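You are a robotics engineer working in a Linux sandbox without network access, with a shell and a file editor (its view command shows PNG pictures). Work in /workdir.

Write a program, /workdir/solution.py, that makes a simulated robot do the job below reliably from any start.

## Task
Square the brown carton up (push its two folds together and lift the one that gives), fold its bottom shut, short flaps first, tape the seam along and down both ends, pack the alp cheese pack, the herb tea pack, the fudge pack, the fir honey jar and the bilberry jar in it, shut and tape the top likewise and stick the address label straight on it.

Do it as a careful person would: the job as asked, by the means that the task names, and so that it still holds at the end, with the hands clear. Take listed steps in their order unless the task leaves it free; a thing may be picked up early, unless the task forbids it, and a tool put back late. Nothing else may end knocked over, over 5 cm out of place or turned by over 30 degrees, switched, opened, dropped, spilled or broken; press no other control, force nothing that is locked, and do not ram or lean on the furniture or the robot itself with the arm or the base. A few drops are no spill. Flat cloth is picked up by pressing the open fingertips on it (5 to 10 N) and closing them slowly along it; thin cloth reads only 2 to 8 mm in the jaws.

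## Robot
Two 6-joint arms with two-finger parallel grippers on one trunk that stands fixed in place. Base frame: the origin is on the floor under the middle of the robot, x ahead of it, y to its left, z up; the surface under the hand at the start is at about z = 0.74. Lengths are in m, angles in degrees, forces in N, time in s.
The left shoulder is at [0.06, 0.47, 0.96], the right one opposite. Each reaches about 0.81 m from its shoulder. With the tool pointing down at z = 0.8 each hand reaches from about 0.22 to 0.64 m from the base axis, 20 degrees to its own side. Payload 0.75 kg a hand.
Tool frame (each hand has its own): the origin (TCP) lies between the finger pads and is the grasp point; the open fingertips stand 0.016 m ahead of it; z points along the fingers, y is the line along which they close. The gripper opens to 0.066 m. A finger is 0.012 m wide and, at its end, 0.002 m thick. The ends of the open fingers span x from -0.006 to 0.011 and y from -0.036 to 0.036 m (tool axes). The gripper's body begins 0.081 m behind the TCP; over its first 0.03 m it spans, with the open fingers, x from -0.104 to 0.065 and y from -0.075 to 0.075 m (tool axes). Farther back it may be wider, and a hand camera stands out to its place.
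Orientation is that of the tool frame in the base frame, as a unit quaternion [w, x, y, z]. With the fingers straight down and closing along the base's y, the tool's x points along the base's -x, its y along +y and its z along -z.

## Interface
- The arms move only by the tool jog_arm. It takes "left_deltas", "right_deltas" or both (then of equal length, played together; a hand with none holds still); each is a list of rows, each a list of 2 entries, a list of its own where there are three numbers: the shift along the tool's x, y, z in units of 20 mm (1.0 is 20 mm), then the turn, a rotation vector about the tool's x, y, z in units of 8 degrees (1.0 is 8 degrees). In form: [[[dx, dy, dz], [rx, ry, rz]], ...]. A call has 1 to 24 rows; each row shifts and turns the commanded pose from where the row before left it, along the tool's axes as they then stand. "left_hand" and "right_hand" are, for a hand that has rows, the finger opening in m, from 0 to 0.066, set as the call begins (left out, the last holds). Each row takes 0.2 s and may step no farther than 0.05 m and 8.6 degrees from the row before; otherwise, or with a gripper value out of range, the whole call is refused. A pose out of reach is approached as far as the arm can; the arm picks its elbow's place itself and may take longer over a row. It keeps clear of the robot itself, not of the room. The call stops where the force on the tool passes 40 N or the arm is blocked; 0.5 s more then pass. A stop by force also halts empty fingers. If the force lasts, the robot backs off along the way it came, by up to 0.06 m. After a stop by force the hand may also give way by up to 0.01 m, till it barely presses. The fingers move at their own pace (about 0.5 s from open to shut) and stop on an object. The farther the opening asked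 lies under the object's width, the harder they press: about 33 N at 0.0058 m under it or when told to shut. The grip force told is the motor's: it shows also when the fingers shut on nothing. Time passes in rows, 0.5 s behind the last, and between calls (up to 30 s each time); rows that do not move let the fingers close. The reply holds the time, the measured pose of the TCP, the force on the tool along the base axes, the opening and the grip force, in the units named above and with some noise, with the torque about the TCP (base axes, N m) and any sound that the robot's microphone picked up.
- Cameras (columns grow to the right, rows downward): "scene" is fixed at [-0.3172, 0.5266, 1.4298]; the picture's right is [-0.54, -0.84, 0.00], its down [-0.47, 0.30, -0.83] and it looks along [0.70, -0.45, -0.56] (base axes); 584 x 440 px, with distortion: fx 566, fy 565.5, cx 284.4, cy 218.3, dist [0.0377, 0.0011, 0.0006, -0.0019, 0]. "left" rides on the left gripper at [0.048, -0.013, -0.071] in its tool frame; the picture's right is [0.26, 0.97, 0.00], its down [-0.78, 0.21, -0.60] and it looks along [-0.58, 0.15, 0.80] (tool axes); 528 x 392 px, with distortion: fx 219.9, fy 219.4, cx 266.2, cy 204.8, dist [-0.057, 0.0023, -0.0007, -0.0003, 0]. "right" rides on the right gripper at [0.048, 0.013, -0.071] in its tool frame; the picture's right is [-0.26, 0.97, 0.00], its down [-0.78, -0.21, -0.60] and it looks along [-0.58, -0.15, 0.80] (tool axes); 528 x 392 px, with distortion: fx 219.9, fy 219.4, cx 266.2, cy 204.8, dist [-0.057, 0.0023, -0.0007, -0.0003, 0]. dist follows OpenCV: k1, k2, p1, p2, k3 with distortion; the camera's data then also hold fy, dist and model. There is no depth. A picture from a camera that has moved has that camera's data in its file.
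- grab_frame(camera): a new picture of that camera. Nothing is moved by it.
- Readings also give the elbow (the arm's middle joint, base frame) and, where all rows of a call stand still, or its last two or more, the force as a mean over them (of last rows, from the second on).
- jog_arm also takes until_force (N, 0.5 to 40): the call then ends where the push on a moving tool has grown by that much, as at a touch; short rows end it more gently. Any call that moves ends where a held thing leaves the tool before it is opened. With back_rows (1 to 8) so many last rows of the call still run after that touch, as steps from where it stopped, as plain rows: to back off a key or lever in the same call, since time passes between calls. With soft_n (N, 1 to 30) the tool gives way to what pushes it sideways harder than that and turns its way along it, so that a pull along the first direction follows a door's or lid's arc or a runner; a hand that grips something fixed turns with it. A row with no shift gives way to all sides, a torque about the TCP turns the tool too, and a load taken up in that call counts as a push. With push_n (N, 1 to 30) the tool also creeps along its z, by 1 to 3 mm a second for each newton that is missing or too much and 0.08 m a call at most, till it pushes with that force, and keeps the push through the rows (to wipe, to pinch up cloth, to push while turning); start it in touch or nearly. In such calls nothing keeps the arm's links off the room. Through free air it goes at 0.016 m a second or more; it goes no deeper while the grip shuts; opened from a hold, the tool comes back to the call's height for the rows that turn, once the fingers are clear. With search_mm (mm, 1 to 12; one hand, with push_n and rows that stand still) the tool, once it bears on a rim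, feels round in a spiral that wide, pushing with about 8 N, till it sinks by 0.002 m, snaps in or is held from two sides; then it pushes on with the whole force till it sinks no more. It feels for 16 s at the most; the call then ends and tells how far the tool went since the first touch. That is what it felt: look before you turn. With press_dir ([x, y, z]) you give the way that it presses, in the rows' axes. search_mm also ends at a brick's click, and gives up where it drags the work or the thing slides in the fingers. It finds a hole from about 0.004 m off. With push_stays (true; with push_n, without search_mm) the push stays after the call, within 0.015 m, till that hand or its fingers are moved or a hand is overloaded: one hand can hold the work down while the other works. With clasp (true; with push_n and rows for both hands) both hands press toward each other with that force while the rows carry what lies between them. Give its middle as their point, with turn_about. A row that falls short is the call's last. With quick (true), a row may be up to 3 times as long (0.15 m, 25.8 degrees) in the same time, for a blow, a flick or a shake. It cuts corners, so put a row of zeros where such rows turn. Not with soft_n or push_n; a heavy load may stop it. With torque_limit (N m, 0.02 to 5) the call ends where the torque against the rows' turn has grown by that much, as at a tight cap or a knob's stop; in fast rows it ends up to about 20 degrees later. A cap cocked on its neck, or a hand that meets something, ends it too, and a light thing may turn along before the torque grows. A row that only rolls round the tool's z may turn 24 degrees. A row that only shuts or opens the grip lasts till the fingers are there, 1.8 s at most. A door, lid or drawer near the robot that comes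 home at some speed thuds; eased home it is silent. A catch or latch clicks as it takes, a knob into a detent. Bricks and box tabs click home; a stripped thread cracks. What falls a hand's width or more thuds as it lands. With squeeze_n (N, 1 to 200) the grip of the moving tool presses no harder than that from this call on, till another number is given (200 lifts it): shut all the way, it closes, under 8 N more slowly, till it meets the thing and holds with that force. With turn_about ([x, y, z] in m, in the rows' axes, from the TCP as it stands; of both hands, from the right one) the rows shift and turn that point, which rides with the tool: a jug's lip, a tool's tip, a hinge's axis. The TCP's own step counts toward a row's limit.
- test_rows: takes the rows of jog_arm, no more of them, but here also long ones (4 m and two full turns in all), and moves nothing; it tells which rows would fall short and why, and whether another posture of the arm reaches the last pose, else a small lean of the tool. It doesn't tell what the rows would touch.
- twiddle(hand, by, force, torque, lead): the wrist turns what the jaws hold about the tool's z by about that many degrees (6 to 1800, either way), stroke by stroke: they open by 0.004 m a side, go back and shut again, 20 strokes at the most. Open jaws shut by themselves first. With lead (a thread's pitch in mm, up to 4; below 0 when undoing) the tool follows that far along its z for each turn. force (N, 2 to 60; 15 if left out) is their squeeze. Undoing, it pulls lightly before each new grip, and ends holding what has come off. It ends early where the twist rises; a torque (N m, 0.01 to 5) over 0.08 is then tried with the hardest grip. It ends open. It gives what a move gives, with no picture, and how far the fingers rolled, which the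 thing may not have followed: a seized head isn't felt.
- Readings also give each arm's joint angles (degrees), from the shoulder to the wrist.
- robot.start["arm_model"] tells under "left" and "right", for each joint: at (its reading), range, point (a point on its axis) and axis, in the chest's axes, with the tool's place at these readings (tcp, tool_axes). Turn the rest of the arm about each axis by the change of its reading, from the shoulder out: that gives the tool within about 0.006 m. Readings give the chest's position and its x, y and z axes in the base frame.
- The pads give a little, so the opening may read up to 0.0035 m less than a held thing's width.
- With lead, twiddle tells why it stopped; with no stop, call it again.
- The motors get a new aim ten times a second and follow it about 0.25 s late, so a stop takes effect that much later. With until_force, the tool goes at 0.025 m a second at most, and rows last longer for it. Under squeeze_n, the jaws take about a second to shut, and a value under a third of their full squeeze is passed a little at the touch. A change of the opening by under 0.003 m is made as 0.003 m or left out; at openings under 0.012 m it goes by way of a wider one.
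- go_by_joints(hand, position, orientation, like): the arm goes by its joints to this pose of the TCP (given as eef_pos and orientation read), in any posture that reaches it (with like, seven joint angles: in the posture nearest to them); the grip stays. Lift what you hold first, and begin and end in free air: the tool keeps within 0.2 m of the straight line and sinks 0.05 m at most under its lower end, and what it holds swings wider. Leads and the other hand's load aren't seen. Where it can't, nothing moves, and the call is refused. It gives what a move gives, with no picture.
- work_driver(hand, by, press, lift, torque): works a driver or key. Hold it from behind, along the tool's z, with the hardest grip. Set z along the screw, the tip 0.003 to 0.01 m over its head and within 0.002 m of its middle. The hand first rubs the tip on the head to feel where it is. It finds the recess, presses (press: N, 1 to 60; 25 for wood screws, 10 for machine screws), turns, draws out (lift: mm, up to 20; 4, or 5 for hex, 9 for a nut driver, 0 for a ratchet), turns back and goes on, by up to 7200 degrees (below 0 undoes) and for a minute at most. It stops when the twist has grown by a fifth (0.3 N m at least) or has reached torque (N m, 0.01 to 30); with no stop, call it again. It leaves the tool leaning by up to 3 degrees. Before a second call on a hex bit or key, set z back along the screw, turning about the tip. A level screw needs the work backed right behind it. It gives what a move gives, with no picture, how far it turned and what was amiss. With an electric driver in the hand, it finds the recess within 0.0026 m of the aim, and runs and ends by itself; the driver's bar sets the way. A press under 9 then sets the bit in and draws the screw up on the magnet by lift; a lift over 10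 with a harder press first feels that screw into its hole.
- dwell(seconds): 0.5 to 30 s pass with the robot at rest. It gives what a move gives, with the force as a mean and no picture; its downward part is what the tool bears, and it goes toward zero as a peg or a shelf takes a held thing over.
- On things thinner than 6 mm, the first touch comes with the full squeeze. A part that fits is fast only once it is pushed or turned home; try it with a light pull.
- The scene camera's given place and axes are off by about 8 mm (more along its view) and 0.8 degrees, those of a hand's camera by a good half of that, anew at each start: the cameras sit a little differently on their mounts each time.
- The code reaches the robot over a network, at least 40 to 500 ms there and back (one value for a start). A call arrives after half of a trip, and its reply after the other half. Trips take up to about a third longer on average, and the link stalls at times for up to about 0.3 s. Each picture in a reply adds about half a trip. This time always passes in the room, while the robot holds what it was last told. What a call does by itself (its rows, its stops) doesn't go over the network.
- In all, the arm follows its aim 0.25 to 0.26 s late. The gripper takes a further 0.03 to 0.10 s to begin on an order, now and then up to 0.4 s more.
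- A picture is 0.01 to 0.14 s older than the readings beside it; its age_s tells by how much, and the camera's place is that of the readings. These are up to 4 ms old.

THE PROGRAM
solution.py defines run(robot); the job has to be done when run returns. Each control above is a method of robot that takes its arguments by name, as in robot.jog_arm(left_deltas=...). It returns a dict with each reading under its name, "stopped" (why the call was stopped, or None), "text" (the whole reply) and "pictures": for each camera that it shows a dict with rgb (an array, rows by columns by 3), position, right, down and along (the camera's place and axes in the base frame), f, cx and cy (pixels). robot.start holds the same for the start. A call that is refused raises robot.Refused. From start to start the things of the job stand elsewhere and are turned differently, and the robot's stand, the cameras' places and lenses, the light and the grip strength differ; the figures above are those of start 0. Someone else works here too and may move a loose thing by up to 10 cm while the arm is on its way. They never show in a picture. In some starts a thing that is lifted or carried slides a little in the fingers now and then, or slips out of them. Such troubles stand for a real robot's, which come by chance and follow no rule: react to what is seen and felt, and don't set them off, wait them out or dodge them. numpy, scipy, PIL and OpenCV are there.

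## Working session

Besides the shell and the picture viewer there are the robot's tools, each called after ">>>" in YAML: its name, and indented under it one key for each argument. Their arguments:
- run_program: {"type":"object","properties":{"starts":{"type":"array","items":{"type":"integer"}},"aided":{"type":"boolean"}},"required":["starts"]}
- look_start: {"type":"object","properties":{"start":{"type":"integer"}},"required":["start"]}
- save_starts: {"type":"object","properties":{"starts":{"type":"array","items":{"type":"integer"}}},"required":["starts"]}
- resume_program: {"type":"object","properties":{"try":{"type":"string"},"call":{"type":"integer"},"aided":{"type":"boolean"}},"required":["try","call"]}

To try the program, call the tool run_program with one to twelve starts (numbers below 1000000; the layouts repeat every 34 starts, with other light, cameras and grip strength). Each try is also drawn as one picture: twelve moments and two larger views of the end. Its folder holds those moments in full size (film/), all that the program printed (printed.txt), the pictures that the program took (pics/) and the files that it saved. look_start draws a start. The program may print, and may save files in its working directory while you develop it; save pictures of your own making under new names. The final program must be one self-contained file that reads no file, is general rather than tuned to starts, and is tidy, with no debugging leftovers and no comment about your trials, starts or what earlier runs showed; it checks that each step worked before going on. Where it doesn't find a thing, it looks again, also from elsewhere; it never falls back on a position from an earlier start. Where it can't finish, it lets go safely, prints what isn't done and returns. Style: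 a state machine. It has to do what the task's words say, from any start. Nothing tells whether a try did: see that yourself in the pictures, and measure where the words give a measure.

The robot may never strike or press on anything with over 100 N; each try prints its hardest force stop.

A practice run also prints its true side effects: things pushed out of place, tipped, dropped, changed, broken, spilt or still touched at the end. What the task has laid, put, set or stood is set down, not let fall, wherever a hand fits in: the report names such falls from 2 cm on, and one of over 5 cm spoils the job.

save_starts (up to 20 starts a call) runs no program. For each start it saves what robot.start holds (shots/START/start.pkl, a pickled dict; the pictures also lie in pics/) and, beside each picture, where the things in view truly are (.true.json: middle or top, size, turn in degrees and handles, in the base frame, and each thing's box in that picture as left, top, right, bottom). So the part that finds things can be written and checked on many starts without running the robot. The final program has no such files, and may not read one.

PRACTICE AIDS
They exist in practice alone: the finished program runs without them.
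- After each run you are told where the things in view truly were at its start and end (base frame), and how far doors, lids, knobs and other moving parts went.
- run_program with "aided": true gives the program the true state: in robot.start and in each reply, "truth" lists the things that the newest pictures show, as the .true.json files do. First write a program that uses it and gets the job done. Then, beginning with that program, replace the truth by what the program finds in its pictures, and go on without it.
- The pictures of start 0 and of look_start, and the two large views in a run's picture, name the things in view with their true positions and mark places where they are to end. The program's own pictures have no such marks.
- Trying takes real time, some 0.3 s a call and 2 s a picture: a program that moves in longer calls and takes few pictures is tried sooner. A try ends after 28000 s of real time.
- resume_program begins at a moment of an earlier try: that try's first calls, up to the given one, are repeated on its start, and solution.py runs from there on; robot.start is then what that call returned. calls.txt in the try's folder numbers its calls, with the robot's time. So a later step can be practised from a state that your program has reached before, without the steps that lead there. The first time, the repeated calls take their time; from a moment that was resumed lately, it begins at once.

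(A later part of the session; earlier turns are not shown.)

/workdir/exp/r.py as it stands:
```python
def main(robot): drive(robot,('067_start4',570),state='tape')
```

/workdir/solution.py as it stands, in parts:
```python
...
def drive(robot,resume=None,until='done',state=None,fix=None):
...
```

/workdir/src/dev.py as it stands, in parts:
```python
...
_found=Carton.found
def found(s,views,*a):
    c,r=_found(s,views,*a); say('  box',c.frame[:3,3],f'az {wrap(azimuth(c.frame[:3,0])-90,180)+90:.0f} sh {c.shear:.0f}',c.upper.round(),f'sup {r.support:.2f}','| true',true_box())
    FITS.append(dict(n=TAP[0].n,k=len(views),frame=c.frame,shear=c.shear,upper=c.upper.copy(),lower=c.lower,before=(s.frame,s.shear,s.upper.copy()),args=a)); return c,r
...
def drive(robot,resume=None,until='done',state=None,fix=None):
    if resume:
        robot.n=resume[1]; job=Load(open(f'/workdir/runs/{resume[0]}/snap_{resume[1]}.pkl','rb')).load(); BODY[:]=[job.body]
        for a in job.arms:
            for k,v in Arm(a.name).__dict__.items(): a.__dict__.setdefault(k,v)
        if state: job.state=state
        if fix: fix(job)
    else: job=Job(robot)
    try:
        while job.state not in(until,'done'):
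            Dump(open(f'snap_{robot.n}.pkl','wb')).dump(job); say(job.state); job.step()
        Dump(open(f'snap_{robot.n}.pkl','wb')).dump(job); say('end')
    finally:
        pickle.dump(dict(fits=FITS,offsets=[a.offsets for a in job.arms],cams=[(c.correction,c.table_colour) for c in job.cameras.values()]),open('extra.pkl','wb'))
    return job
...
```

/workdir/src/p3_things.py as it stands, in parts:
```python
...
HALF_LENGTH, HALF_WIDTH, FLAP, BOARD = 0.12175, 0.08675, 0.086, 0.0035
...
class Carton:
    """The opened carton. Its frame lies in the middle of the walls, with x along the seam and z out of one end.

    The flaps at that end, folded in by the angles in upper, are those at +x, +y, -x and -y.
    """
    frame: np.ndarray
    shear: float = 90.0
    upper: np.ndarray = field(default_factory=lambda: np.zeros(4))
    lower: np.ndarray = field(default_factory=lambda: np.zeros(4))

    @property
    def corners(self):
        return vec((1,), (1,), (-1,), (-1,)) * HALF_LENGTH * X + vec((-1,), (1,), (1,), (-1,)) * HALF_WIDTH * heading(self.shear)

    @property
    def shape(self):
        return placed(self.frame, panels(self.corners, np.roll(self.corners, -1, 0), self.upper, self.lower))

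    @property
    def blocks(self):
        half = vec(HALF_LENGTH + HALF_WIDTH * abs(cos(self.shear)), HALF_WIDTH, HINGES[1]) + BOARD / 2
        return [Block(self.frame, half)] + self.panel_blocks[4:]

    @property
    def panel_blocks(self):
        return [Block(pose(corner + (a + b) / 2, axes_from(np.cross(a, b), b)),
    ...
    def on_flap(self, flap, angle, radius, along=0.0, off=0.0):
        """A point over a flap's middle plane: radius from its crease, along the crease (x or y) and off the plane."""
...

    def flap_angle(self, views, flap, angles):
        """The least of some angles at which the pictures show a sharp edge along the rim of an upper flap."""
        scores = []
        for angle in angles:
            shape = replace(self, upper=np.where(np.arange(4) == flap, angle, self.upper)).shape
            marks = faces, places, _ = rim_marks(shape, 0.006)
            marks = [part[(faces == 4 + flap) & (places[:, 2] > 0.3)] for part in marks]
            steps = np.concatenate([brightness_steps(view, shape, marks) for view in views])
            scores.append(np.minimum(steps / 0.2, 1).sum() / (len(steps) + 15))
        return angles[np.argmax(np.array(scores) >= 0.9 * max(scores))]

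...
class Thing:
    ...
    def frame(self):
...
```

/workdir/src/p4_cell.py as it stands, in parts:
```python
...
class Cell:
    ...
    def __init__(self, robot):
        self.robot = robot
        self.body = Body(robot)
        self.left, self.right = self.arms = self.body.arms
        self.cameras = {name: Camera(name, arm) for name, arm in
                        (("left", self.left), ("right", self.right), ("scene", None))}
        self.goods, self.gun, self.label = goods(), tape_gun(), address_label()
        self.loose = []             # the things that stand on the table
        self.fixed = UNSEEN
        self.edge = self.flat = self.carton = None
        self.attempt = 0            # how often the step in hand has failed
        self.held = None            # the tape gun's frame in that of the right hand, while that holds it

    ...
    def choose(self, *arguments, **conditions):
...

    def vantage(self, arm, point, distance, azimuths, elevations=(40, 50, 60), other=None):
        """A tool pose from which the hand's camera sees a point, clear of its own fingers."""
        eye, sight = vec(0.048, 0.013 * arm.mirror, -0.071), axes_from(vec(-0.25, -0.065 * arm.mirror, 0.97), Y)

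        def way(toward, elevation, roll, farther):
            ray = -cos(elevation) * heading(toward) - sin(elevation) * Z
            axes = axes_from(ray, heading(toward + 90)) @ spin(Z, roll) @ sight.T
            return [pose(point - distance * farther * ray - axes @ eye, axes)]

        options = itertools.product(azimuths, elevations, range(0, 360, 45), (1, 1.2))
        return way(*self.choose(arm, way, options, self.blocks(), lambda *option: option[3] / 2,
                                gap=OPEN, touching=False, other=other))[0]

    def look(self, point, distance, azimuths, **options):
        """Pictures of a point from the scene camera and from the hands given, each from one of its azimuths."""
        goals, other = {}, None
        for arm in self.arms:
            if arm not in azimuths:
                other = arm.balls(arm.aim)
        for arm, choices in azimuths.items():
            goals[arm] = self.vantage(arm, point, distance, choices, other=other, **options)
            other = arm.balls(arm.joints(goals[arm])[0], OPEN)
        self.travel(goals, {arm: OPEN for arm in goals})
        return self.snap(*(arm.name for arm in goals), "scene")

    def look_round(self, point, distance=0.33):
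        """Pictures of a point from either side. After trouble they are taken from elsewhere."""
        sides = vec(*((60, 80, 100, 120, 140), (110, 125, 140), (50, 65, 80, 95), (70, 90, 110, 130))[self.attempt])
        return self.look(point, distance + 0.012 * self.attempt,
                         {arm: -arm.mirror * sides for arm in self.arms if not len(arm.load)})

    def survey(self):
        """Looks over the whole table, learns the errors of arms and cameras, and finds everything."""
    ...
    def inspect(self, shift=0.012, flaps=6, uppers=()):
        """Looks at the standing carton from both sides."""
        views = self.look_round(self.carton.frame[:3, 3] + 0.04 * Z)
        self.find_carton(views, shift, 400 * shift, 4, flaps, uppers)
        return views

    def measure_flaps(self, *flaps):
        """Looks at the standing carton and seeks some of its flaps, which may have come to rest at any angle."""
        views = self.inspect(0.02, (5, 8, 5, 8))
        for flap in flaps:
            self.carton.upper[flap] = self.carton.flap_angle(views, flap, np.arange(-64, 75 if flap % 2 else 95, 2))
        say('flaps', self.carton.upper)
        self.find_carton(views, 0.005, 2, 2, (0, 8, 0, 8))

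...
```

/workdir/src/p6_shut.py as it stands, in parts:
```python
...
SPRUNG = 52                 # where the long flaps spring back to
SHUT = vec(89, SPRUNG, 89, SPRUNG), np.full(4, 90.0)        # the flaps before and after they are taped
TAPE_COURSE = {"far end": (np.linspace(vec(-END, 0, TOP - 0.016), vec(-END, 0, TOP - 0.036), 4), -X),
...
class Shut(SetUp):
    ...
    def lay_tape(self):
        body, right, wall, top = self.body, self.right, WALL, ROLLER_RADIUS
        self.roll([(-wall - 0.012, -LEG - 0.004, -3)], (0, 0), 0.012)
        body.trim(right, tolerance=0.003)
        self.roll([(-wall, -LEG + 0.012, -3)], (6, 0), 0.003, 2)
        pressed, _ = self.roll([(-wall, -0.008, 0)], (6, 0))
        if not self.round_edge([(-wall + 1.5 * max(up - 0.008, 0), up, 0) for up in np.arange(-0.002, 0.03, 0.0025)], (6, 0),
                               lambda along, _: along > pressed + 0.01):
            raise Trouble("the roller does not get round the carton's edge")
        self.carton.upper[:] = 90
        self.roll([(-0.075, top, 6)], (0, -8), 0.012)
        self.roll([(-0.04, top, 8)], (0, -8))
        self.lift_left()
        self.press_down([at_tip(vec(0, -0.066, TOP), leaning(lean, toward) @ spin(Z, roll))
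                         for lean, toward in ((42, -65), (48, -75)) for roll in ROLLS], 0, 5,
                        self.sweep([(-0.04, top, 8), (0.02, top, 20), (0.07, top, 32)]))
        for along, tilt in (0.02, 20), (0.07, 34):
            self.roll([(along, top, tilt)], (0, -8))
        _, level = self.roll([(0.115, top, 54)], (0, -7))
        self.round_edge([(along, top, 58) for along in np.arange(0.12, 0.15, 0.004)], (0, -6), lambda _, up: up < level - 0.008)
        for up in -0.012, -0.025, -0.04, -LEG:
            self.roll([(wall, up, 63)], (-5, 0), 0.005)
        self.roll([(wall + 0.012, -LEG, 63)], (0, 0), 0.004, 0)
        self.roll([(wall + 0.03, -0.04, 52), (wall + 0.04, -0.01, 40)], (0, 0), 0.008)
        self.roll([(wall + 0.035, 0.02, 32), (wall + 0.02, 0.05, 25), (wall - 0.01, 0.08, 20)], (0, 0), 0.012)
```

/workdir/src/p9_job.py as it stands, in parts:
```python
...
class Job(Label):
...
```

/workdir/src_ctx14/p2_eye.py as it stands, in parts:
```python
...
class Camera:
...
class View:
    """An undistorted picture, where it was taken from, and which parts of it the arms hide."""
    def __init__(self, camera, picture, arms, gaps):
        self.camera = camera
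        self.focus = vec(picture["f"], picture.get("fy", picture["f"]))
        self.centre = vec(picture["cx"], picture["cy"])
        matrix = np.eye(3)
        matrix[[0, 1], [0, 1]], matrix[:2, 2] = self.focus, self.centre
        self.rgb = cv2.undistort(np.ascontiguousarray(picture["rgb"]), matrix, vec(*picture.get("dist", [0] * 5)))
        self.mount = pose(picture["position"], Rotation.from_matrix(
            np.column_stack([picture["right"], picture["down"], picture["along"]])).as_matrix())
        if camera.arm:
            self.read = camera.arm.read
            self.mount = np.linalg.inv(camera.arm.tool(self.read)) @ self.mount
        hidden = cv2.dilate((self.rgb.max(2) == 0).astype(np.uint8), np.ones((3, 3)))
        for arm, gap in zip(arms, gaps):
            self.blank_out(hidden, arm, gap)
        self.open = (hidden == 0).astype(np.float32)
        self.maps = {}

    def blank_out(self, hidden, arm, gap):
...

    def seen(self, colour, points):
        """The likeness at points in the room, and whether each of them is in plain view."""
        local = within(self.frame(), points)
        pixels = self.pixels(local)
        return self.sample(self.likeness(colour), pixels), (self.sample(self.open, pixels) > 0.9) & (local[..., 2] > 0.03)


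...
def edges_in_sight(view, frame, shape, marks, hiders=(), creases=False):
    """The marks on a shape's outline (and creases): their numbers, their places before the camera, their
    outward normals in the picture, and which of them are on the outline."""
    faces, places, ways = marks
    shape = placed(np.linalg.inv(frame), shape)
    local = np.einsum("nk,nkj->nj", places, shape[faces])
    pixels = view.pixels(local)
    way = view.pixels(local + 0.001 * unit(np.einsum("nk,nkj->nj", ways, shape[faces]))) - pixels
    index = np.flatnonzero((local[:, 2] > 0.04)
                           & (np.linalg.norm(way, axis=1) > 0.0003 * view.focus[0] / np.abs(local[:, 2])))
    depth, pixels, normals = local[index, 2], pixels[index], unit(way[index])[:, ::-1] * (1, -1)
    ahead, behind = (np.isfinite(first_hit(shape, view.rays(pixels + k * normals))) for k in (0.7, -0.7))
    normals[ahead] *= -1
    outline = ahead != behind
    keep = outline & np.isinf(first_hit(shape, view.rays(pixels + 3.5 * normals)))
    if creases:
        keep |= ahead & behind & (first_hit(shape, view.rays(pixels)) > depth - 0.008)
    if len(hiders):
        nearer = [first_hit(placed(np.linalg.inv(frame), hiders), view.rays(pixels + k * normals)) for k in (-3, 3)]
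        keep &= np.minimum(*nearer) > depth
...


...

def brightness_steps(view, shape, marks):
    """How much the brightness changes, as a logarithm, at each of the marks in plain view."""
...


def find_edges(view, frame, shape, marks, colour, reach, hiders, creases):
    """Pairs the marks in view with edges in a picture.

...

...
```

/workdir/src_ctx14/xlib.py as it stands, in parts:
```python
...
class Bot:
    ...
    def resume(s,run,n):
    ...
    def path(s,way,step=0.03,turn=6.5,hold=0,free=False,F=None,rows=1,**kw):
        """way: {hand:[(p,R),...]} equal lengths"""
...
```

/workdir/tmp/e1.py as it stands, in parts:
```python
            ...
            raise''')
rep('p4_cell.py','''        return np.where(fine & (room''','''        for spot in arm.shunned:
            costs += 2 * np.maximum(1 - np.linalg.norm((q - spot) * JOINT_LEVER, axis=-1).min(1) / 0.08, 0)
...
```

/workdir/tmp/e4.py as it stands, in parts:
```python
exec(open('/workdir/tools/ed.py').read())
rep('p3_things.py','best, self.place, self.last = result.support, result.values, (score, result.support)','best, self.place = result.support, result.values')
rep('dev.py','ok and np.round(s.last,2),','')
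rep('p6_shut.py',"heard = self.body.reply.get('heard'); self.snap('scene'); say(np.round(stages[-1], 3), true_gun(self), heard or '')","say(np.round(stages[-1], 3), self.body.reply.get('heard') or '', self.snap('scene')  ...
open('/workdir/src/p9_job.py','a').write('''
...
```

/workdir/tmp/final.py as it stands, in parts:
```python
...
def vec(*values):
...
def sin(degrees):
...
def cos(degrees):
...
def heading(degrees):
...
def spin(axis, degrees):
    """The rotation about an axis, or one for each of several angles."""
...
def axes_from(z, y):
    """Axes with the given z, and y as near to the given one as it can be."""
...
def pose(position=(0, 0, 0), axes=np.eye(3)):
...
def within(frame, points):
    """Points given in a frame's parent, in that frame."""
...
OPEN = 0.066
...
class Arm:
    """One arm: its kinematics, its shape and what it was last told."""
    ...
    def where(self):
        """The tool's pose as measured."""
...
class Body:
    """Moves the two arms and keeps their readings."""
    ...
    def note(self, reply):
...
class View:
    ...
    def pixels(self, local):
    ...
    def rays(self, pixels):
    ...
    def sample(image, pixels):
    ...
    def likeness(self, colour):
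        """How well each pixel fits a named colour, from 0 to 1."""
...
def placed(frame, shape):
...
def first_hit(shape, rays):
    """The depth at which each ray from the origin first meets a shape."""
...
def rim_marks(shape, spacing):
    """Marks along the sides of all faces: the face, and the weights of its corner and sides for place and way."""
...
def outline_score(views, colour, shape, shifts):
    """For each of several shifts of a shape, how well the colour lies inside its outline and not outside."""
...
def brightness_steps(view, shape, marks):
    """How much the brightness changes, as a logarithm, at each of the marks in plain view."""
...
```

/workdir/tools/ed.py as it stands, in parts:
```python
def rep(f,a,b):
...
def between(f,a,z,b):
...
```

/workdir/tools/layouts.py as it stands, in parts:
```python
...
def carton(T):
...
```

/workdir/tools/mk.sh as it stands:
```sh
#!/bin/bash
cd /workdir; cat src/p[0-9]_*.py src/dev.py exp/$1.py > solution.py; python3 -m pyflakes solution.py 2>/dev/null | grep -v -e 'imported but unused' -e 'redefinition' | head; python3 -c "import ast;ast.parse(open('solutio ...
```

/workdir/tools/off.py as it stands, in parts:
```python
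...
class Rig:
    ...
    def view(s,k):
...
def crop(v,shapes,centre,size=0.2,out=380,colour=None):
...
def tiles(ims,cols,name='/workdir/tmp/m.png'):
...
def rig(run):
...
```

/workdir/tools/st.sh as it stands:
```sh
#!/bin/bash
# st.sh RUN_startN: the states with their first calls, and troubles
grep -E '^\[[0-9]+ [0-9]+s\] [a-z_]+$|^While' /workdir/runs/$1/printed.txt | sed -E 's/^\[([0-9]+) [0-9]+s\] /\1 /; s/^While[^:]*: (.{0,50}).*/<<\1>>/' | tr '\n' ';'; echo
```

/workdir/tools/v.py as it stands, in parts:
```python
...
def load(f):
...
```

```bash
cd /workdir; cat tools/calls.py; python3 tools/calls.py 073_start9 569 582 left; cat > tmp/a.py <<'EOF'
exec(open('/workdir/tools/off.py').read())
r=rig('073_start9'); ims=[]
for n in 569,576,585:
    f=[f for f in r.fits if f['n']<=n][-1]; c=Carton(f['frame'],f['shear'],f['upper'],f['lower'])
    V=r.upto(n); print([v.n for v in V])
    ims+=[crop(v,[c.shape],c.frame[:3,3]+0.05*Z,0.22,400) for v in V]
tiles(ims,3)
EOF
python3 tmp/a.py
```

```text
"""calls.py run first last : readings and truth per call"""
import sys,pickle,numpy as np
np.set_printoptions(precision=3,suppress=True,linewidth=250)
L=pickle.load(open(f'/workdir/runs/{sys.argv[1]}/log.pkl','rb')); a,b=int(sys.argv[2]),int(sys.argv[3]); hs=sys.argv[4].split(',') if len(sys.argv)>4 else ('left','right')
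for e in L:
    if a<=e['n']<=b:
        T={t['name'][13:]:t for t in e['truth'] or [] if t['name'].startswith('brown carton')}
        s=' '.join(f"{k[0]}{k.split()[1][0].upper()}{t['now']:.0f}" for k,t in sorted(T.items()) if 'now' in t and abs(t['now'])>1.5)
        c=T.get('')
        print(e['n'],f"{e['t']:.0f}",*[f"{h[0]} {np.array(e[h]['pos'])} F{np.round(e[h]['F']).astype(int)} g{e[h]['gap']*1000:.0f}" for h in hs],c and (c['centre'],c.get('yaw'),c.get('tilt')) or '',s,e['stopped'] or '',e['heard'] or '')
570 1021 l [0.186 0.08  0.913] F[ 2 -5  0] g0 ([0.395, 0.074, 0.797], -24.0, 90) bT-44 fT-47 lB90 lT-57 lW89 rB90 rT-46 rW89  
574 1023 l [0.181 0.081 0.909] F[ 0 -3  0] g0 ([0.395, 0.074, 0.797], -24.0, 90) bT-44 fT-47 lB90 lT-59 lW89 rB90 rT-46 rW89  
575 1024 l [0.182 0.081 0.909] F[-3  2  1] g0 ([0.395, 0.074, 0.797], -24.0, 90) bT-44 fT-47 lB90 lT-58 lW89 rB90 rT-46 rW89  
576 1026 l [0.182 0.08  0.87 ] F[-1 -1  5] g0 ([0.397, 0.071, 0.797], -25.0, 90) bW91 fT-47 lB90 lT-88 lW89 rB90 rT-65 rW89  
577 1031 l [0.304 0.022 0.863] F[ 0 -1  1] g0 ([0.395, 0.072, 0.797], -25.0, 90) bW91 fT-47 lB90 lT-49 lW89 rB90 rT80 rW89  
578 1037 l [0.28  0.033 0.831] F[-2  3  1] g0 ([0.404, 0.068, 0.797], -26.0, 90) bW91 fB90 lB90 lT-49 lW89 rB90 rT120 rW89  
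579 1038 l [0.28  0.033 0.831] F[-1  3  0] g0 ([0.404, 0.068, 0.797], -26.0, 90) bW91 fB90 lB90 lT-49 lW89 rB90 rT121 rW89  
580 1041 l [0.27  0.04  0.916] F[ 2 -5 -1] g0 ([0.404, 0.068, 0.797], -26.0, 90) bT-44 fT-47 lB90 lT-49 lW89 rB90 rT71 rW89  
581 1043 l [0.262 0.043 0.97 ] F[ 1  0 -2] g0 ([0.404, 0.068, 0.797], -26.0, 90) bT-44 bW91 fT-47 lB90 lT-49 lW89 rT71 rW89  
582 1046 l [0.284 0.081 1.051] F[ 2 -3  0] g66 ([0.404, 0.068, 0.797], -26.0, 90) bT-44 bW91 fT-47 lB90 lT-49 lW89 rT71 rW89  
[567, 568, 569]
[571, 572, 573]
[583, 584, 585]
```

View /workdir/tmp/m.png

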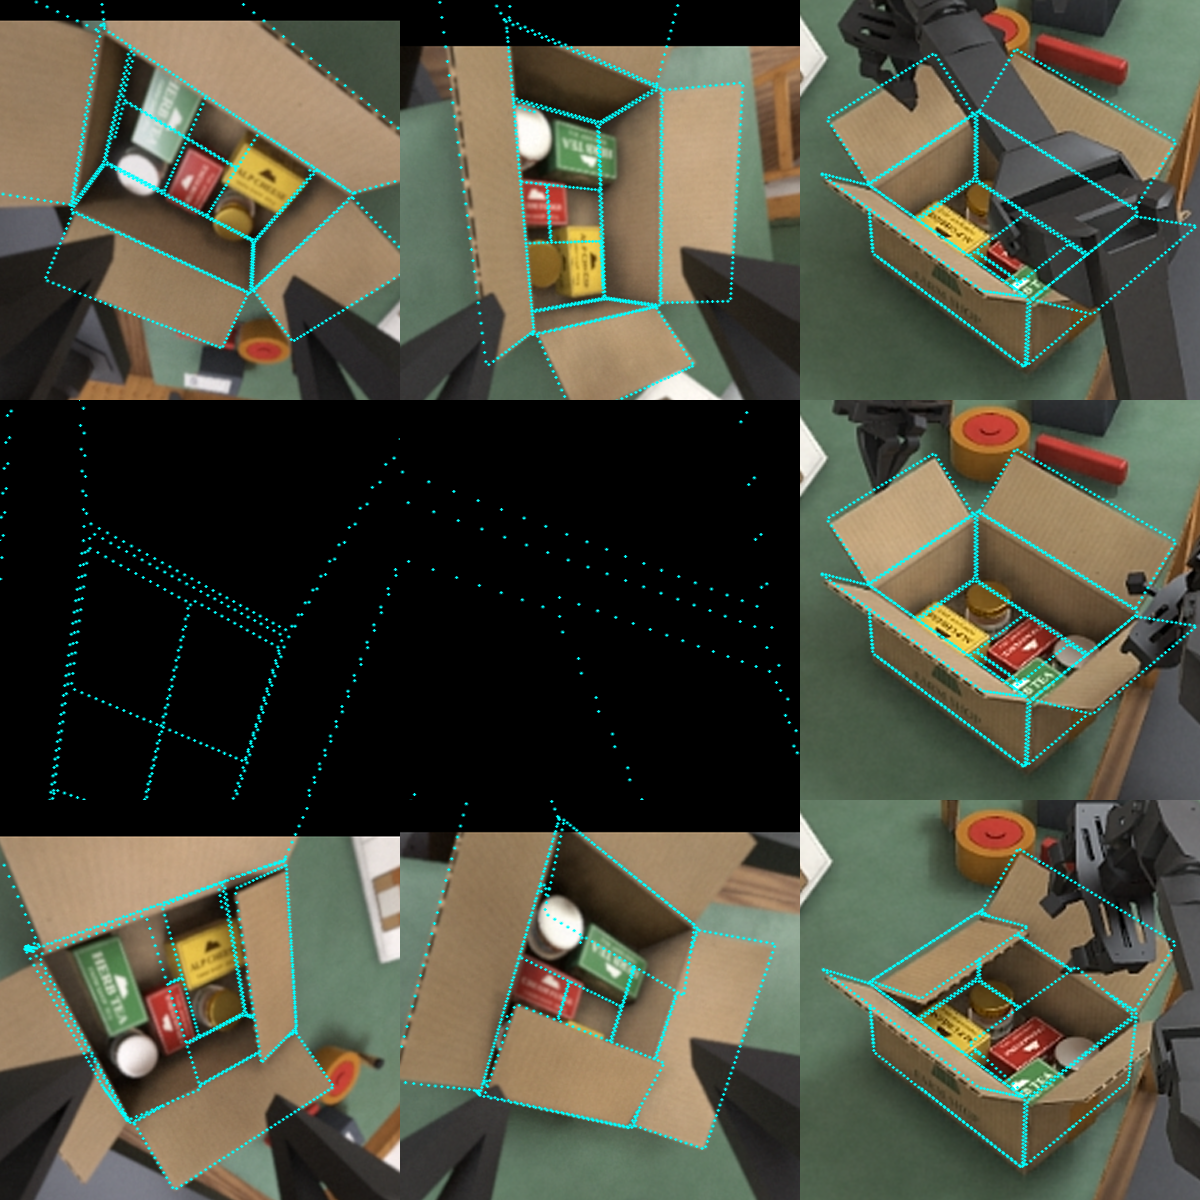

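```bash
cd /workdir; ls runs | cut -c1-3 | uniq -c | tail -14 | tr '\n' ' '; cat > tmp/f1.py <<'EOF'
exec(open('/workdir/tools/off.py').read())
import re
from multiprocessing import Pool
cv2.setNumThreads(1)
ANG=np.arange(-64,112,3)
def truth_flaps(c,V):
    T={k:t for v in V for k,t in v.truth.items() if k.startswith('brown carton') and 'flap' in k}
    out=np.full(4,np.nan)
    for k in range(4):
        h=c.on_flap(k,0,0)
        for t in T.values():
            if np.linalg.norm(vec(*t['pivot'])-h)<0.035: out[k]=t['now']
    return out
def feats(c,V,flap):
    F=np.zeros((len(ANG),len(V),8))
    for i,a in enumerate(ANG):
        shape=replace(c,upper=np.where(np.arange(4)==flap,a,c.upper)).shape
        faces,places,_=marks=rim_marks(shape,0.006)
        m=[p[(faces==4+flap)&(places[:,2]>0.3)] for p in marks]
        grid=vec(*itertools.product([1],np.linspace(0.05,0.95,12),(0.25,0.42,0.58,0.75,0.9)))@shape[4+flap]
        for j,v in enumerate(V):
            s=brightness_steps(v,shape,m)
            loc=within(v.frame(),grid); px=v.pixels(loc)
            ok=(v.sample(v.open,px)>0.9)&(loc[:,2]>0.03)&(first_hit(placed(np.linalg.inv(v.frame()),shape),v.rays(px))>loc[:,2]-0.008)
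            like=v.sample(v.likeness('card'),px)[ok]; g=v.sample(v.grad,px)[ok]
            F[i,j]=len(s),np.minimum(s/0.2,1).sum(),np.minimum(s/0.1,1).sum(),ok.sum(),like.sum(),np.minimum(g/0.2,1).sum(),outline_score([v],'card',shape,np.zeros((1,3)))[0],0
    return F
def work(run):
    try: r=rig(run)
    except Exception as e: return []
    ns=sorted({int(m) for m in re.findall(r'^\[(\d+) \d+s\] flaps',open(r.dir+'/printed.txt').read(),re.M)})
    out=[]
    for n in ns:
        fs=[f for f in r.fits if f['n']==n]
        if not fs: continue
        f=fs[0]; c=Carton(f['frame'],f['shear'],f['upper'],f['lower']); V=r.upto(n)
        for v in V:
            L=np.log(v.rgb.sum(2)+30.0).astype(np.float32); v.grad=cv2.morphologyEx(cv2.GaussianBlur(L,(0,0),0.8),cv2.MORPH_GRADIENT,np.ones((3,3)))
        t=truth_flaps(c,V)
        for k in range(4):
            if np.isfinite(t[k]) and (k%2 or max(t[1],t[3])<30): out.append(dict(run=run,n=n,flap=k,true=t[k],all=t,fit=f['upper'][k],prior=f['before'][2][k],F=feats(c,V,k)))
    return out
runs=[os.path.basename(d) for d in sorted(glob.glob('/workdir/runs/07[013]_*'))]
print(len(runs))
with Pool(2) as p: D=sum(p.map(work,runs,1),[])
pickle.dump(D,open('/workdir/tmp/flaps.pkl','wb')); print(len(D))
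EOF
export OMP_NUM_THREADS=1 OPENBLAS_NUM_THREADS=1; time python3 tmp/f1.py
```

```text
      1 060       1 061       1 062       1 063       1 064       1 065       1 066       1 067       1 068       1 069       6 070      10 071       1 072      12 073 28
694
real	7m8.379s
user	14m4.174s
sys	0m1.547s
```

```bash
cd /workdir; cat > tmp/f2.py <<'EOF'
import pickle,numpy as np,itertools
np.set_printoptions(precision=2,suppress=True,linewidth=200)
D=pickle.load(open('tmp/flaps.pkl','rb')); ANG=np.arange(-64,112,3)
def test(name,score,show=0):
    bad=[]; err=[]
    for d in D:
        ok=ANG<(76 if d['flap']%2 else 110); s=score(d['F'].sum(1),d)[ok]; a=ANG[ok][np.argmax(s)]; t=d['true']
        if t>80 and d['flap']%2: continue
        e=a-t; err.append(e)
        if abs(e)>9: bad.append((d['run'][1:3]+'_'+d['run'][9:],d['n'],d['flap'],int(t),int(a),int(d['fit'])))
    err=np.array(err); print(name,len(bad),'of',len(err),'>20:',(abs(err)>20).sum(),'med',np.median(abs(err)).round(1),*bad[:show])
def old(F,d):
    s=F[:,1]/(F[:,0]+15); ok=ANG<(76 if d['flap']%2 else 95); return (s>=0.9*s[ok].max())*1.0
if __name__=='__main__':
    test('old',old)
    test('fit',lambda F,d:-abs(ANG-d['fit']))
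    for a,b,c,o in itertools.product((0.2,0.35,0.5),(0,1),(0,0.5,1),(0,2)):
        test(f'{a} {b} {c} {o}',lambda F,d:F[:,1]-a*F[:,0]+b*(F[:,4]-F[:,3])-c*(F[:,5]-0.15*F[:,3])+o*F[:,6])
EOF
python3 tmp/f2.py | sort -k5 -n | head -20
```

```text
fit 14 of 694 >20: 11 med 1.4
old 46 of 694 >20: 26 med 1.6
0.5 0 0.5 0 9 of 694 >20: 0 med 1.6
0.5 0 0.5 2 9 of 694 >20: 2 med 1.9
0.5 1 0 0 9 of 694 >20: 1 med 2.0
0.35 0 0.5 0 11 of 694 >20: 1 med 1.6
0.35 0 0.5 2 11 of 694 >20: 2 med 1.9
0.5 1 0.5 0 12 of 694 >20: 2 med 1.9
0.5 1 0.5 2 12 of 694 >20: 3 med 2.0
0.35 1 0.5 2 13 of 694 >20: 3 med 2.0
0.35 1 0.5 0 14 of 694 >20: 2 med 1.9
0.5 0 0 2 14 of 694 >20: 4 med 2.0
0.5 1 0 2 14 of 694 >20: 2 med 2.0
0.2 1 0.5 2 15 of 694 >20: 5 med 2.0
0.2 0 0.5 2 16 of 694 >20: 6 med 1.9
0.35 1 0 0 16 of 694 >20: 7 med 2.0
0.35 1 1 2 16 of 694 >20: 3 med 2.0
0.5 0 1 2 16 of 694 >20: 2 med 1.9
0.35 0 1 2 17 of 694 >20: 2 med 1.9
0.35 1 0 2 17 of 694 >20: 3 med 2.0
```

```bash
cd /workdir; cat > tmp/f3.py <<'EOF'
import sys; sys.path.insert(0,'tmp')
from f2 import *
for a,b,c,z in itertools.product((0.45,0.55,0.65),(0,0.3),(0.3,0.6),(0,0.15,0.3)):
    test(f'{a} {b} {c} {z}',lambda F,d:F[:,1]-a*F[:,0]+b*(F[:,4]-F[:,3])-c*(F[:,5]-z*F[:,3]))
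print('#',end='');test('x x x x',lambda F,d:F[:,1]-.5*F[:,0]+.3*(F[:,4]-F[:,3])-.4*(F[:,5]-.15*F[:,3]),20)
# margin between best and best-far-away
m=[]
for d in D:
    if d['true']>80 and d['flap']%2: continue
    F=d['F'].sum(1); ok=ANG<(76 if d['flap']%2 else 110); s=(F[:,1]-.5*F[:,0]+.3*(F[:,4]-F[:,3])-.4*(F[:,5]-.15*F[:,3]))[ok]; e=abs(ANG[ok]-d['true'])
    m.append((s[e<6].max()-s[e>20].max(),d['run'],d['n'],d['flap'],d['true']))
print('#',*[(round(x[0]),x[1][1:3]+'_'+x[1][9:],*x[2:4],int(x[4])) for x in sorted(m)[:14]]); print('#',np.percentile([x[0] for x in m],(5,25,50)))
EOF
python3 tmp/f3.py > tmp/o.txt; grep -v '^#' tmp/o.txt | sort -k5 -n | head -8; grep '^#' tmp/o.txt
```

```text
0.65 0.3 0.3 0 3 of 694 >20: 1 med 1.9
0.65 0 0.3 0 4 of 694 >20: 1 med 1.7
0.65 0.3 0.3 0.15 5 of 694 >20: 1 med 1.9
0.65 0.3 0.3 0.3 5 of 694 >20: 1 med 1.9
0.65 0 0.3 0.15 6 of 694 >20: 1 med 1.7
0.65 0 0.3 0.3 6 of 694 >20: 1 med 1.7
0.55 0 0.3 0 7 of 694 >20: 0 med 1.6
0.55 0.3 0.3 0 7 of 694 >20: 1 med 1.8
#x x x x 8 of 694 >20: 1 med 1.8 ('71_0', 167, 3, 17, -10, -6) ('71_0', 223, 1, 24, 35, 36) ('71_27', 184, 3, 0, 11, 0) ('71_27', 657, 3, -48, -58, -47) ('71_3', 536, 3, -44, -31, -44) ('71_3', 540, 3, -44, -31, -43) ('73_1', 524, 0, -42, -55, -47) ('73_27', 164, 3, 0, 11, 0)
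# (-76, '71_0', 167, 3, 17) (-1, '73_1', 524, 0, -42) (2, '71_3', 536, 3, -44) (4, '71_3', 540, 3, -44) (4, '71_7', 214, 3, 49) (6, '73_6', 686, 3, 48) (6, '71_3', 140, 2, 0) (6, '71_0', 133, 2, 0) (6, '73_6', 117, 2, 0) (7, '73_7', 971, 3, -45) (7, '73_0', 134, 2, 0) (7, '71_27', 184, 2, 0) (8, '73_6', 649, 3, -46) (9, '73_27', 164, 2, 0)
# [16.81 33.69 44.13]
```

```bash
cd /workdir; cp -r src src_ctx15; cat tools/ed.py; cat > tmp/e.py <<'EOF'
exec(open('/workdir/tools/ed.py').read())
between('p2_eye.py','def brightness_steps(','def find_edges(','''def face_score(view, shape, face):
    """How well a picture bears out a face of a shape: edges along its free sides speak for it, edges within it against."""
    frame, marks = view.frame(), rim_marks(shape, 0.006)
    marks = [part[(marks[0] == face) & (marks[1][:, 2] > 0.3)] for part in marks]
    _, local, normals, _ = edges_in_sight(view, frame, shape, marks, creases=True)
    lines = view.pixels(local)[:, None] + np.arange(-3, 4)[:, None] * normals[:, None]
    levels = view.sample(view.brightness, lines)[(view.sample(view.open, lines) > 0.9).all(1)]
    sides = np.abs(levels[:, 2:] - levels[:, :-2]).max(1, initial=0)
    shape = placed(np.linalg.inv(frame), shape)
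    local = vec(*itertools.product([1], np.linspace(0.05, 0.95, 12), np.linspace(0.25, 0.9, 5))) @ shape[face]
    pixels = view.pixels(local)
    shown = (view.sample(view.open, pixels) > 0.9) & (first_hit(shape, view.rays(pixels)) > local[:, 2] - 0.008)
    inside = view.sample(view.roughness, pixels[shown])
    return np.minimum(sides / 0.2, 1).sum() - 0.55 * len(sides) - 0.35 * np.minimum(inside / 0.2, 1).sum()


''')
rep('p2_eye.py','''        self.maps = {}
''','''        self.brightness = np.log(self.rgb.sum(2) + 30.0).astype(np.float32)
        self.roughness = cv2.morphologyEx(cv2.GaussianBlur(self.brightness, (0, 0), 0.8), cv2.MORPH_GRADIENT, np.ones((3, 3)))
        self.maps = {}
''')
rep('p2_eye.py','''    def seen(self, colour, points):
        """The likeness at points in the room, and whether each of them is in plain view."""
        local = within(self.frame(), points)
        pixels = self.pixels(local)
        return self.sample(self.likeness(colour), pixels), (self.sample(self.open, pixels) > 0.9) & (local[..., 2] > 0.03)
''','''    def shows(self, local):
        """Whether points before the camera are in plain view."""
        return (self.sample(self.open, self.pixels(local)) > 0.9) & (local[..., 2] > 0.03)

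    def seen(self, colour, points):
        """The likeness at points in the room, and whether each of them is in plain view."""
        local = within(self.frame(), points)
        return self.sample(self.likeness(colour), self.pixels(local)), self.shows(local)
''')
rep('p2_eye.py','''    pixels = view.pixels(local)
    shown = (view.sample(view.open, pixels) > 0.9) & (first_hit''','''    pixels = view.pixels(local)
    shown = view.shows(local) & (first_hit''')
between('p3_things.py','    def flap_angle(','    def found(','''    def flap_angle(self, views, flap, angles):
        """Of some angles, the one at which an upper flap shows best. In doubt it stays where it is thought to be."""
        def score(angle):
            shape = replace(self, upper=np.where(np.arange(4) == flap, angle, self.upper)).shape
            return sum(face_score(view, shape, 4 + flap) for view in views) - 0.25 * min(abs(angle - self.upper[flap]), 16)

        return max(angles, key=score)

''')
rep('p4_cell.py','np.arange(-64, 75 if flap % 2 else 95, 2))','np.arange(-64, 75 if flap % 2 else 110, 3))')
between('p4_cell.py','    def vantage(','    def look(','''    def vantage(self, arm, point, distance, azimuths, elevations=(40, 50, 60), other=None, sights=()):
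        """A tool pose from which the hand's camera sees a point, and as many further sights as it can."""
        field = self.fields[arm]

        def way(toward, elevation, roll, farther, nod):
            ray = -cos(elevation) * heading(toward) - sin(elevation) * Z
            sight = axes_from(vec(-nod, -0.26 * nod * arm.mirror, 0.97), Y)
            axes = axes_from(ray, heading(toward + 90)) @ spin(Z, roll) @ sight.T
            return [pose(point - distance * farther * ray - axes @ field.mount[:3, 3], axes)]

        def dislike(*option):
            shown = field.shows(within(way(*option)[0] @ field.mount, np.vstack([point, *sights])))
            return option[3] / 2 + 4 * np.mean(~shown)

        options = itertools.product(azimuths, elevations, range(0, 360, 45), (1, 1.2), (0.25, 0.42) if len(sights) else (0.25,))
        return way(*self.choose(arm, way, options, self.blocks(), dislike, gap=OPEN, touching=False, other=other))[0]

''')
rep('p4_cell.py','''        self.goods, self.gun,''','''        self.fields = {arm: View(self.cameras[arm.name], robot.start["pictures"][arm.name], [arm], [OPEN]) for arm in self.arms}
        self.goods, self.gun,''')
rep('p4_cell.py','''    def look_round(self, point, distance=0.33):''','''    def look_round(self, point, distance=0.33, **options):''')
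rep('p4_cell.py','''for arm in self.arms if not len(arm.load)})

    def survey''','''for arm in self.arms if not len(arm.load)}, **options)

    def survey''')
rep('p4_cell.py','''        views = self.look_round(self.carton.frame[:3, 3] + 0.04 * Z)
''','''        views = self.look_round(self.carton.frame[:3, 3] + 0.04 * Z, sights=self.carton.rims)
''')
rep('p3_things.py','''    @property
    def blocks(self):
        half = vec(HALF_LENGTH''','''    @property
    def rims(self):
        """Points along the free edges of the upper flaps."""
        return np.concatenate(vec((1, 0, 1), (1, 0.5, 1), (1, 1, 1)) @ self.shape[4:8])

    @property
    def blocks(self):
        half = vec(HALF_LENGTH''')
rep('dev.py','''        if state: job.state=state''','''        if not hasattr(job,'fields'):
            st=pickle.load(open(f"/workdir/shots/{int(resume[0].split('start')[1])%34}/start.pkl",'rb')); b=Body.__new__(Body); b.left,b.right=b.arms=Arm('left'),Arm('right'); b.sounds=[]; b.note(st)
            job.fields={a:View(Camera(a.name,c),st['pictures'][a.name],[c],[OPEN]) for a,c in zip(job.arms,b.arms)}
        if state: job.state=state''')
EOF
python3 tmp/e.py; ls shots | wc -l; cat tools/dryall.sh; sed -n 1,200p tools/dry.py | cut -c1-260
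```

```text
def rep(f,a,b):
    f='/workdir/src/'+f; s=open(f).read(); assert s.count(a)==1,(f,s.count(a),a[:60]); open(f,'w').write(s.replace(a,b))
def between(f,a,z,b):
    f='/workdir/src/'+f; s=open(f).read(); assert s.count(a)==1,(f,s.count(a),a[:60]); i=s.index(a); j=s.index(z,i+1) if z else len(s); open(f,'w').write(s[:i]+b+s[j:])
34
#!/bin/bash
cd /workdir; export OMP_NUM_THREADS=1 OPENBLAS_NUM_THREADS=1; L=${@:-$(seq 0 33)}
echo $L | tr ' ' '\n' | xargs -P2 -n3 python3 tools/dry.py 2>&1 | sort -n > tmp/dry.txt; cat tmp/dry.txt
"""dry.py starts... : the whole job with perfect tracking and no perception, to find planning failures"""
import sys; sys.path.insert(0,'/workdir/tools')
exec(open('/workdir/tools/off.py').read())
import traceback
QUIET=os.environ.get('V') is None
_say=say
def say(*a):
    if not QUIET: _say(*a)
true_box=wall=lambda *a:''; true_gun=true_thing=true_label=lambda *a:''
class Refused(Exception): pass
def dry(st,jitter=0):
    c=fake(st,Job); b=c.body; c.robot=types.SimpleNamespace(Refused=Refused); rng=np.random.default_rng(st+100*jitter); notes=[]; c.gun_home=None
    c.minm=99
    def send(states,options):
        for arm,rows in states.items():
            m=arm.joints(arm.tool(rows[:,:6]))[1].min(); c.minm=min(c.minm,m)
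            arm.sent,arm.aim,arm.drift,arm.push=np.split(rows[-1],[6,12,18]); arm.read=arm.aim.copy()
        b.reply['time']+=0.2*len(rows)+0.6
    b.send=send; b.reply=dict(time=0); b.force=lambda arm:np.zeros(3); b.feel=lambda d,*a:{arm:-0.004*Z for arm in d}
    for a in c.arms: a.read=a.aim=SURVEY[-1].copy(); a.sent=a.aim.copy()
    def opening(arm):
        if arm.gap>0: return arm.gap
        if c.taken and arm is c.left: return 2*c.taken.high[1]
        return 0.02 if arm is c.right else 0.003
    b.opening=opening; c.snap=lambda *n:[None]*len(n); c.confirm=lambda *a:None
    def find_lying():
        centre=c.carton.frame[:3,3] if c.carton else on_table(*c.flat)[:3,3]; c.look_round(centre,0.36)
        if c.carton: c.carton=Carton(c.carton.frame,91); c.flat=flat_of(c.carton)
    c.find_lying=find_lying
    def find_carton(*a,**k):
        if jitter and c.moved: c.carton.frame=pose(c.carton.frame[:3,3]+(*rng.normal(0,0.004,2),0),spin(Z,rng.normal(0,1.5))@c.carton.frame[:3,:3])
        c.moved=False
    c.find_carton=find_carton; c.moved=False
    def flap_angle(s,views,flap,angles):
        if flap%2==0 and c.state=='fold_short_flaps' and not c.upright and s.upper[flap]>60 and jitter%2: return 76
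        return s.upper[flap]
    Carton.flap_angle=flap_angle; Thing.find=lambda s,*a:True
    globals()['fit']=lambda views,model,colour,start,*a,**k:Fit(vec(*start),0,0.9,99)
    globals()['stripe_contrast']=lambda v,f,p,n:np.ones(len(p))
    def round_edge(stages,force,passed):
        for s in stages:
            c.roll([s],force,rest=0)
            if s[0]>0.146 or s[0]<0 and s[1]>0.01: return True
    c.round_edge=round_edge
    _roll=c.roll
    def roll(stages,*a,**k):
        c.swerve=-0.8*wrist_flex(stages[-1][2]); return _roll(stages,*a,**k)
    c.roll=roll
    _pa=c.put_aside; c.put_aside=lambda:(notes.append('aside:'+c.taken.name[:4]),_pa())[1]
    c.state='gather'; f0=c.flat.copy(); t0=time.process_time()
    while c.state!='done':
        s=c.state; c.minm=99; c.moved=s in('stand_up','turn_over','fold_long_flaps','splay'); say('##',s)
        try: nxt=getattr(c,s)()
        except Trouble as e:
            notes.append(f"FAIL {s}{int(c.upright)}/{c.packed}: {e} {[f.name for f in traceback.extract_tb(e.__traceback__)][2:5]}"); break
        if c.minm<-5: notes.append(f'{s}{int(c.upright)} m{c.minm:.0f}')
        if s=='make_room' and (c.flat!=f0).any(): notes.append(f'drag{((c.flat-f0)*(100,100,1)).round()}'.replace('. ',' '))
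        if s=='peel_label' and c.pinch[:2]!=(-65,35): notes.append(str(c.pinch))
        if s=='place_for_taping': f=c.carton.frame; notes.append(f"({f[0,3]*100:.0f},{f[1,3]*100:.0f},{azimuth(f[:3,0]):.0f} c{c.taping_costs([f])[0]:.1f})")
        if s==os.environ.get('U'): break
        order=[*STATES,'done']; c.state=nxt or order[order.index(s)+1]
    print(st,f'{time.process_time()-t0:.0f}s',*notes,flush=True); return c
if __name__=='__main__':
    for st in sys.argv[1:]: dry(int(st),int(os.environ.get('J',0)))
```

```bash
cd /workdir; df -h . | tail -1; cat > tmp/e.py <<'EOF'
exec(open('/workdir/tools/ed.py').read())
rep('dev.py','''    else: job=Job(robot)
''','''    else: job=Job(robot)
    for v in job.fields.values(): v.rgb=v.brightness=v.roughness=None
''')
rep('p6_shut.py','''        self.carton.upper[:] = 90
''','''        self.carton.upper[:] = 90
        self.swerve -= TOP_SWERVE
''')
rep('p6_shut.py','''SHUT = vec(''','''TOP_SWERVE = 0.007          # how far the roller is thrown aside as the push turns from the end to the top
SHUT = vec(''')
EOF
python3 tmp/e.py; cat tmp/t4.py | head -30; python3 tmp/t4.py 073_start7 073_start0 073_start6 073_start1 073_start14 073_start20 073_start27 073_start9
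```

```text
/dev/vda        252G  5.4G   76G   7% /
import sys; sys.path.insert(0,'tmp'); from t1 import *
for run in sorted(sum((glob.glob(f'runs/{a}*') for a in sys.argv[1:]),[])):
    txt=open(run+'/printed.txt').read().splitlines()
    for t in tapes(run):
        R=t['rows']
        if not [x for x in R if x[1][2]==58] or not t['res'] or R[0][5][2]<850 and '.x'!=t['res']: continue
        at=lambda k:[x for x in R if x[1][2]==k and (k<0 or x[1][0]>-0.1)][0]
        seam=[l for l in txt if '] seam [' in l and int(l[1:].split()[0])>R[-1][0]][:1]
        v=np.array(re.search(r'seam \[([-\dna. ]+)\]',seam[0])[1].split(),float) if seam and len(t['res'])>1 else []
        print(run[5:].replace('start',''),R[0][0],'F0',int(at(-3)[7][2]),' '.join(f"|{at(k)[3][1]:3.0f}{at(k)[3][2]:3.0f} o{at(k)[4][2]:3.0f} F{at(k)[7][2]:3.0f}" for k in (8,20,34,54,58)),''.join('.' if x>=6 else 'x' for x in v))
073_0 251 F0 -2 |  7 17 o 15 F 11 |  7 16 o 10 F  7 | 11 16 o  2 F  3 | 12 14 o -5 F -0 | 11 14 o -6 F -2 ..............xxxxx
073_0 362 F0 -3 |  9 16 o 11 F  5 |  5 16 o 11 F  4 |  1 15 o  9 F  2 | -1 14 o  5 F  0 | -3 14 o  5 F -0 ...................
073_1 194 F0 -2 | 11 17 o 11 F  7 |  8 16 o 10 F  5 |  4 16 o  8 F  1 |  2 13 o  3 F -1 |  1 14 o  3 F -1 ...................
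073_14 273 F0 -3 |  9 16 o 12 F  8 | 11 16 o  7 F  4 | 12 15 o  4 F  2 | 12 15 o -1 F -0 | 11 15 o -2 F -1 
073_14 388 F0 -5 | 11 17 o 13 F  9 | 11 17 o 12 F  4 |  7 15 o  6 F  2 |  4 15 o  1 F -1 |  4 13 o -0 F -3 ...................
073_14 273 F0 -3 |  9 16 o 12 F  8 | 11 16 o  7 F  4 | 12 15 o  4 F  2 | 12 15 o -1 F -0 | 11 15 o -2 F -1 
073_14 388 F0 -5 | 11 17 o 13 F  9 | 11 17 o 12 F  4 |  7 15 o  6 F  2 |  4 15 o  1 F -1 |  4 13 o -0 F -3 ...................
073_20 206 F0 -2 | 11 16 o 14 F 11 | 10 16 o 12 F  7 |  7 15 o  6 F  3 |  7 15 o  1 F  0 |  4 13 o -1 F -1 ...................
073_27 279 F0 -2 |  3 17 o 11 F  8 |  2 17 o 11 F  7 | -4 16 o  6 F  3 | -4 14 o  2 F  0 | -5 14 o  2 F -1 ...................
073_6 220 F0 -4 | 10 16 o 12 F 10 |  9 16 o  9 F  8 | 11 16 o  4 F  2 | 13 14 o -1 F  0 |  9 13 o -2 F -2 .............xxxxxx
073_6 328 F0 -2 |  9 17 o 13 F  9 |  6 17 o 12 F  3 |  3 16 o  6 F  1 | -0 13 o  2 F  0 |  1 14 o  2 F -2 ...................
073_7 279 F0 -3 | 13 16 o 12 F 11 | 13 17 o 10 F  6 | 14 16 o -1 F  1 | 13 15 o -8 F -2 | 12 14 o -6 F -3 ............xxxxxx.
073_7 409 F0 -2 | 11 16 o 11 F  8 | 13 17 o 10 F  6 | 13 15 o  1 F -1 | 13 15 o -4 F -1 | 13 14 o -4 F -4 ............xxxxxx.
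073_7 521 F0 -2 | 13 16 o 12 F  8 | 14 17 o 11 F  5 | 16 16 o  5 F -1 | 15 16 o  0 F -2 | 13 14 o -0 F -3 ............xxxxxx.
073_7 646 F0 -1 |  8 16 o 13 F 11 | 10 16 o 10 F  6 |  9 15 o  0 F  0 |  6 14 o -6 F -2 |  6 14 o -6 F -4 ...................
073_9 248 F0 -2 |  8 17 o 11 F  8 |  8 17 o 11 F  8 |  2 15 o  8 F  3 |  1 14 o  3 F  1 |  1 14 o  3 F -1 ...................
```

```bash
cd /workdir; cat > tools/res.py <<'EOF'
"""res.py RUN_startN:call[:until[:state]] ... : builds a solution.py that resumes whichever of these moments it is started from"""
import sys,pickle,os
rows=[]
for a in sys.argv[1:]:
    p=a.split(':')+['','']; L=pickle.load(open(f'/workdir/runs/{p[0]}/log.pkl','rb')); e=[e for e in L if e['n']<=int(p[1])][-1]
    assert os.path.exists(f'/workdir/runs/{p[0]}/snap_{p[1]}.pkl'),a
    rows.append((list(map(float,e['left']['pos']))+list(map(float,e['right']['pos']))+[e['t']/1000],p[0],int(p[1]),p[2] or 'done',p[3] or None))
extra=open('/workdir/exp/x.py').read() if os.environ.get('X') else 'fix=None\n'
open('/workdir/exp/r.py','w').write(extra+f'''def main(robot):
    s=robot.start; here=np.r_[s['left_eef_pos'],s['right_eef_pos'],s['time']/1000]
    _,run,call,until,state=min({rows!r},key=lambda r:np.linalg.norm(here-r[0]))
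    print('RESUME',run,call); drive(robot,(run,call),until=until,state=state,fix=fix)
''')
os.system('bash /workdir/tools/mk.sh r')
EOF
for s in 7 0 6 14; do bash tools/st.sh 073_start$s | cut -c1-700; done; python3 tools/res.py 073_start7:267:turn_over 073_start0:237:turn_over 073_start6:206:turn_over; head -5 runs/073_start7/calls.txt
```

```text
0 survey;37 gather;37 make_room;56 square;<<a finger missed its fold.>>;73 make_room;94 square;125 true_up;129 stand_up;148 fold_short_flaps;<<the short flaps don't stay down.>>;202 fold_short_flaps;219 fold_long_flaps;236 place_for_taping;255 fetch_gun;267 tape;347 return_gun;353 check_tape;<<there is not enough tape on the seam.>>;367 place_for_taping;385 fetch_gun;397 tape;472 return_gun;478 check_tape;<<there is not enough tape on the seam.>>;493 place_for_taping;497 fetch_gun;509 tape;583 return_gun;589 check_tape;<<there is not enough tape on the seam.>>;604 place_for_taping;622 fetch_gun;634 tape;709 return_gun;715 check_tape;725 turn_over;747 align;770 splay;795 pick;808 put;828 pick
0 survey;38 gather;38 make_room;75 square;107 true_up;111 stand_up;130 fold_short_flaps;<<the short flaps don't stay down.>>;184 fold_short_flaps;204 fold_long_flaps;221 place_for_taping;225 fetch_gun;237 tape;313 return_gun;319 check_tape;<<there is not enough tape on the seam.>>;333 place_for_taping;337 fetch_gun;349 tape;415 return_gun;421 check_tape;433 turn_over;456 align;480 splay;508 pick;519 put;539 pick;553 put;573 pick;584 put;603 pick;615 put;632 pick;643 put;663 fold_short_flaps;682 fold_long_flaps;720 place_for_taping;724 fetch_gun;738 tape;<<the tape gun does not show in the hand.>>;749 tape;<<the tape gun does not show in the hand.>>;760 tape;832 return_gun;838 check_tape;<<th
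0 survey;36 gather;36 make_room;61 square;89 true_up;93 stand_up;113 fold_short_flaps;<<the short flaps don't stay down.>>;169 fold_short_flaps;173 fold_long_flaps;190 place_for_taping;194 fetch_gun;206 tape;278 return_gun;284 check_tape;<<there is not enough tape on the seam.>>;298 place_for_taping;302 fetch_gun;314 tape;384 return_gun;390 check_tape;401 turn_over;426 align;450 splay;477 pick;489 put;506 pick;517 put;532 pick;545 put;564 pick;575 put;595 pick;606 put;625 fold_short_flaps;645 fold_long_flaps;686 place_for_taping;690 fetch_gun;702 tape;786 return_gun;792 check_tape;802 peel_label;820 stick_label;841 press_label;890 rest;892 end;
0 survey;37 gather;37 make_room;74 square;106 true_up;110 stand_up;129 fold_short_flaps;165 fold_long_flaps;183 place_for_taping;202 fetch_gun;<<the arm stopped: stopped in row 11 (right hand): t>>;216 fetch_gun;218 tape;<<the tape gun does not show in the hand.>>;229 tape;229 fetch_gun;261 tape;338 return_gun;344 check_tape;<<there is not enough tape on the far end.>>;358 place_for_taping;362 fetch_gun;374 tape;445 return_gun;451 check_tape;461 turn_over;484 align;507 splay;534 pick;547 put;566 pick;580 put;598 pick;610 put;628 pick;640 put;660 pick;672 put;692 fold_short_flaps;712 fold_long_flaps;749 place_for_taping;753 fetch_gun;765 tape;840 return_gun;846 check_tape;856 peel_label;871 s
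1 5.4 s jog_arm
2 10.9 s jog_arm
3 14.2 s jog_arm
4 14.3 s grab_frame
5 14.4 s grab_frame
```

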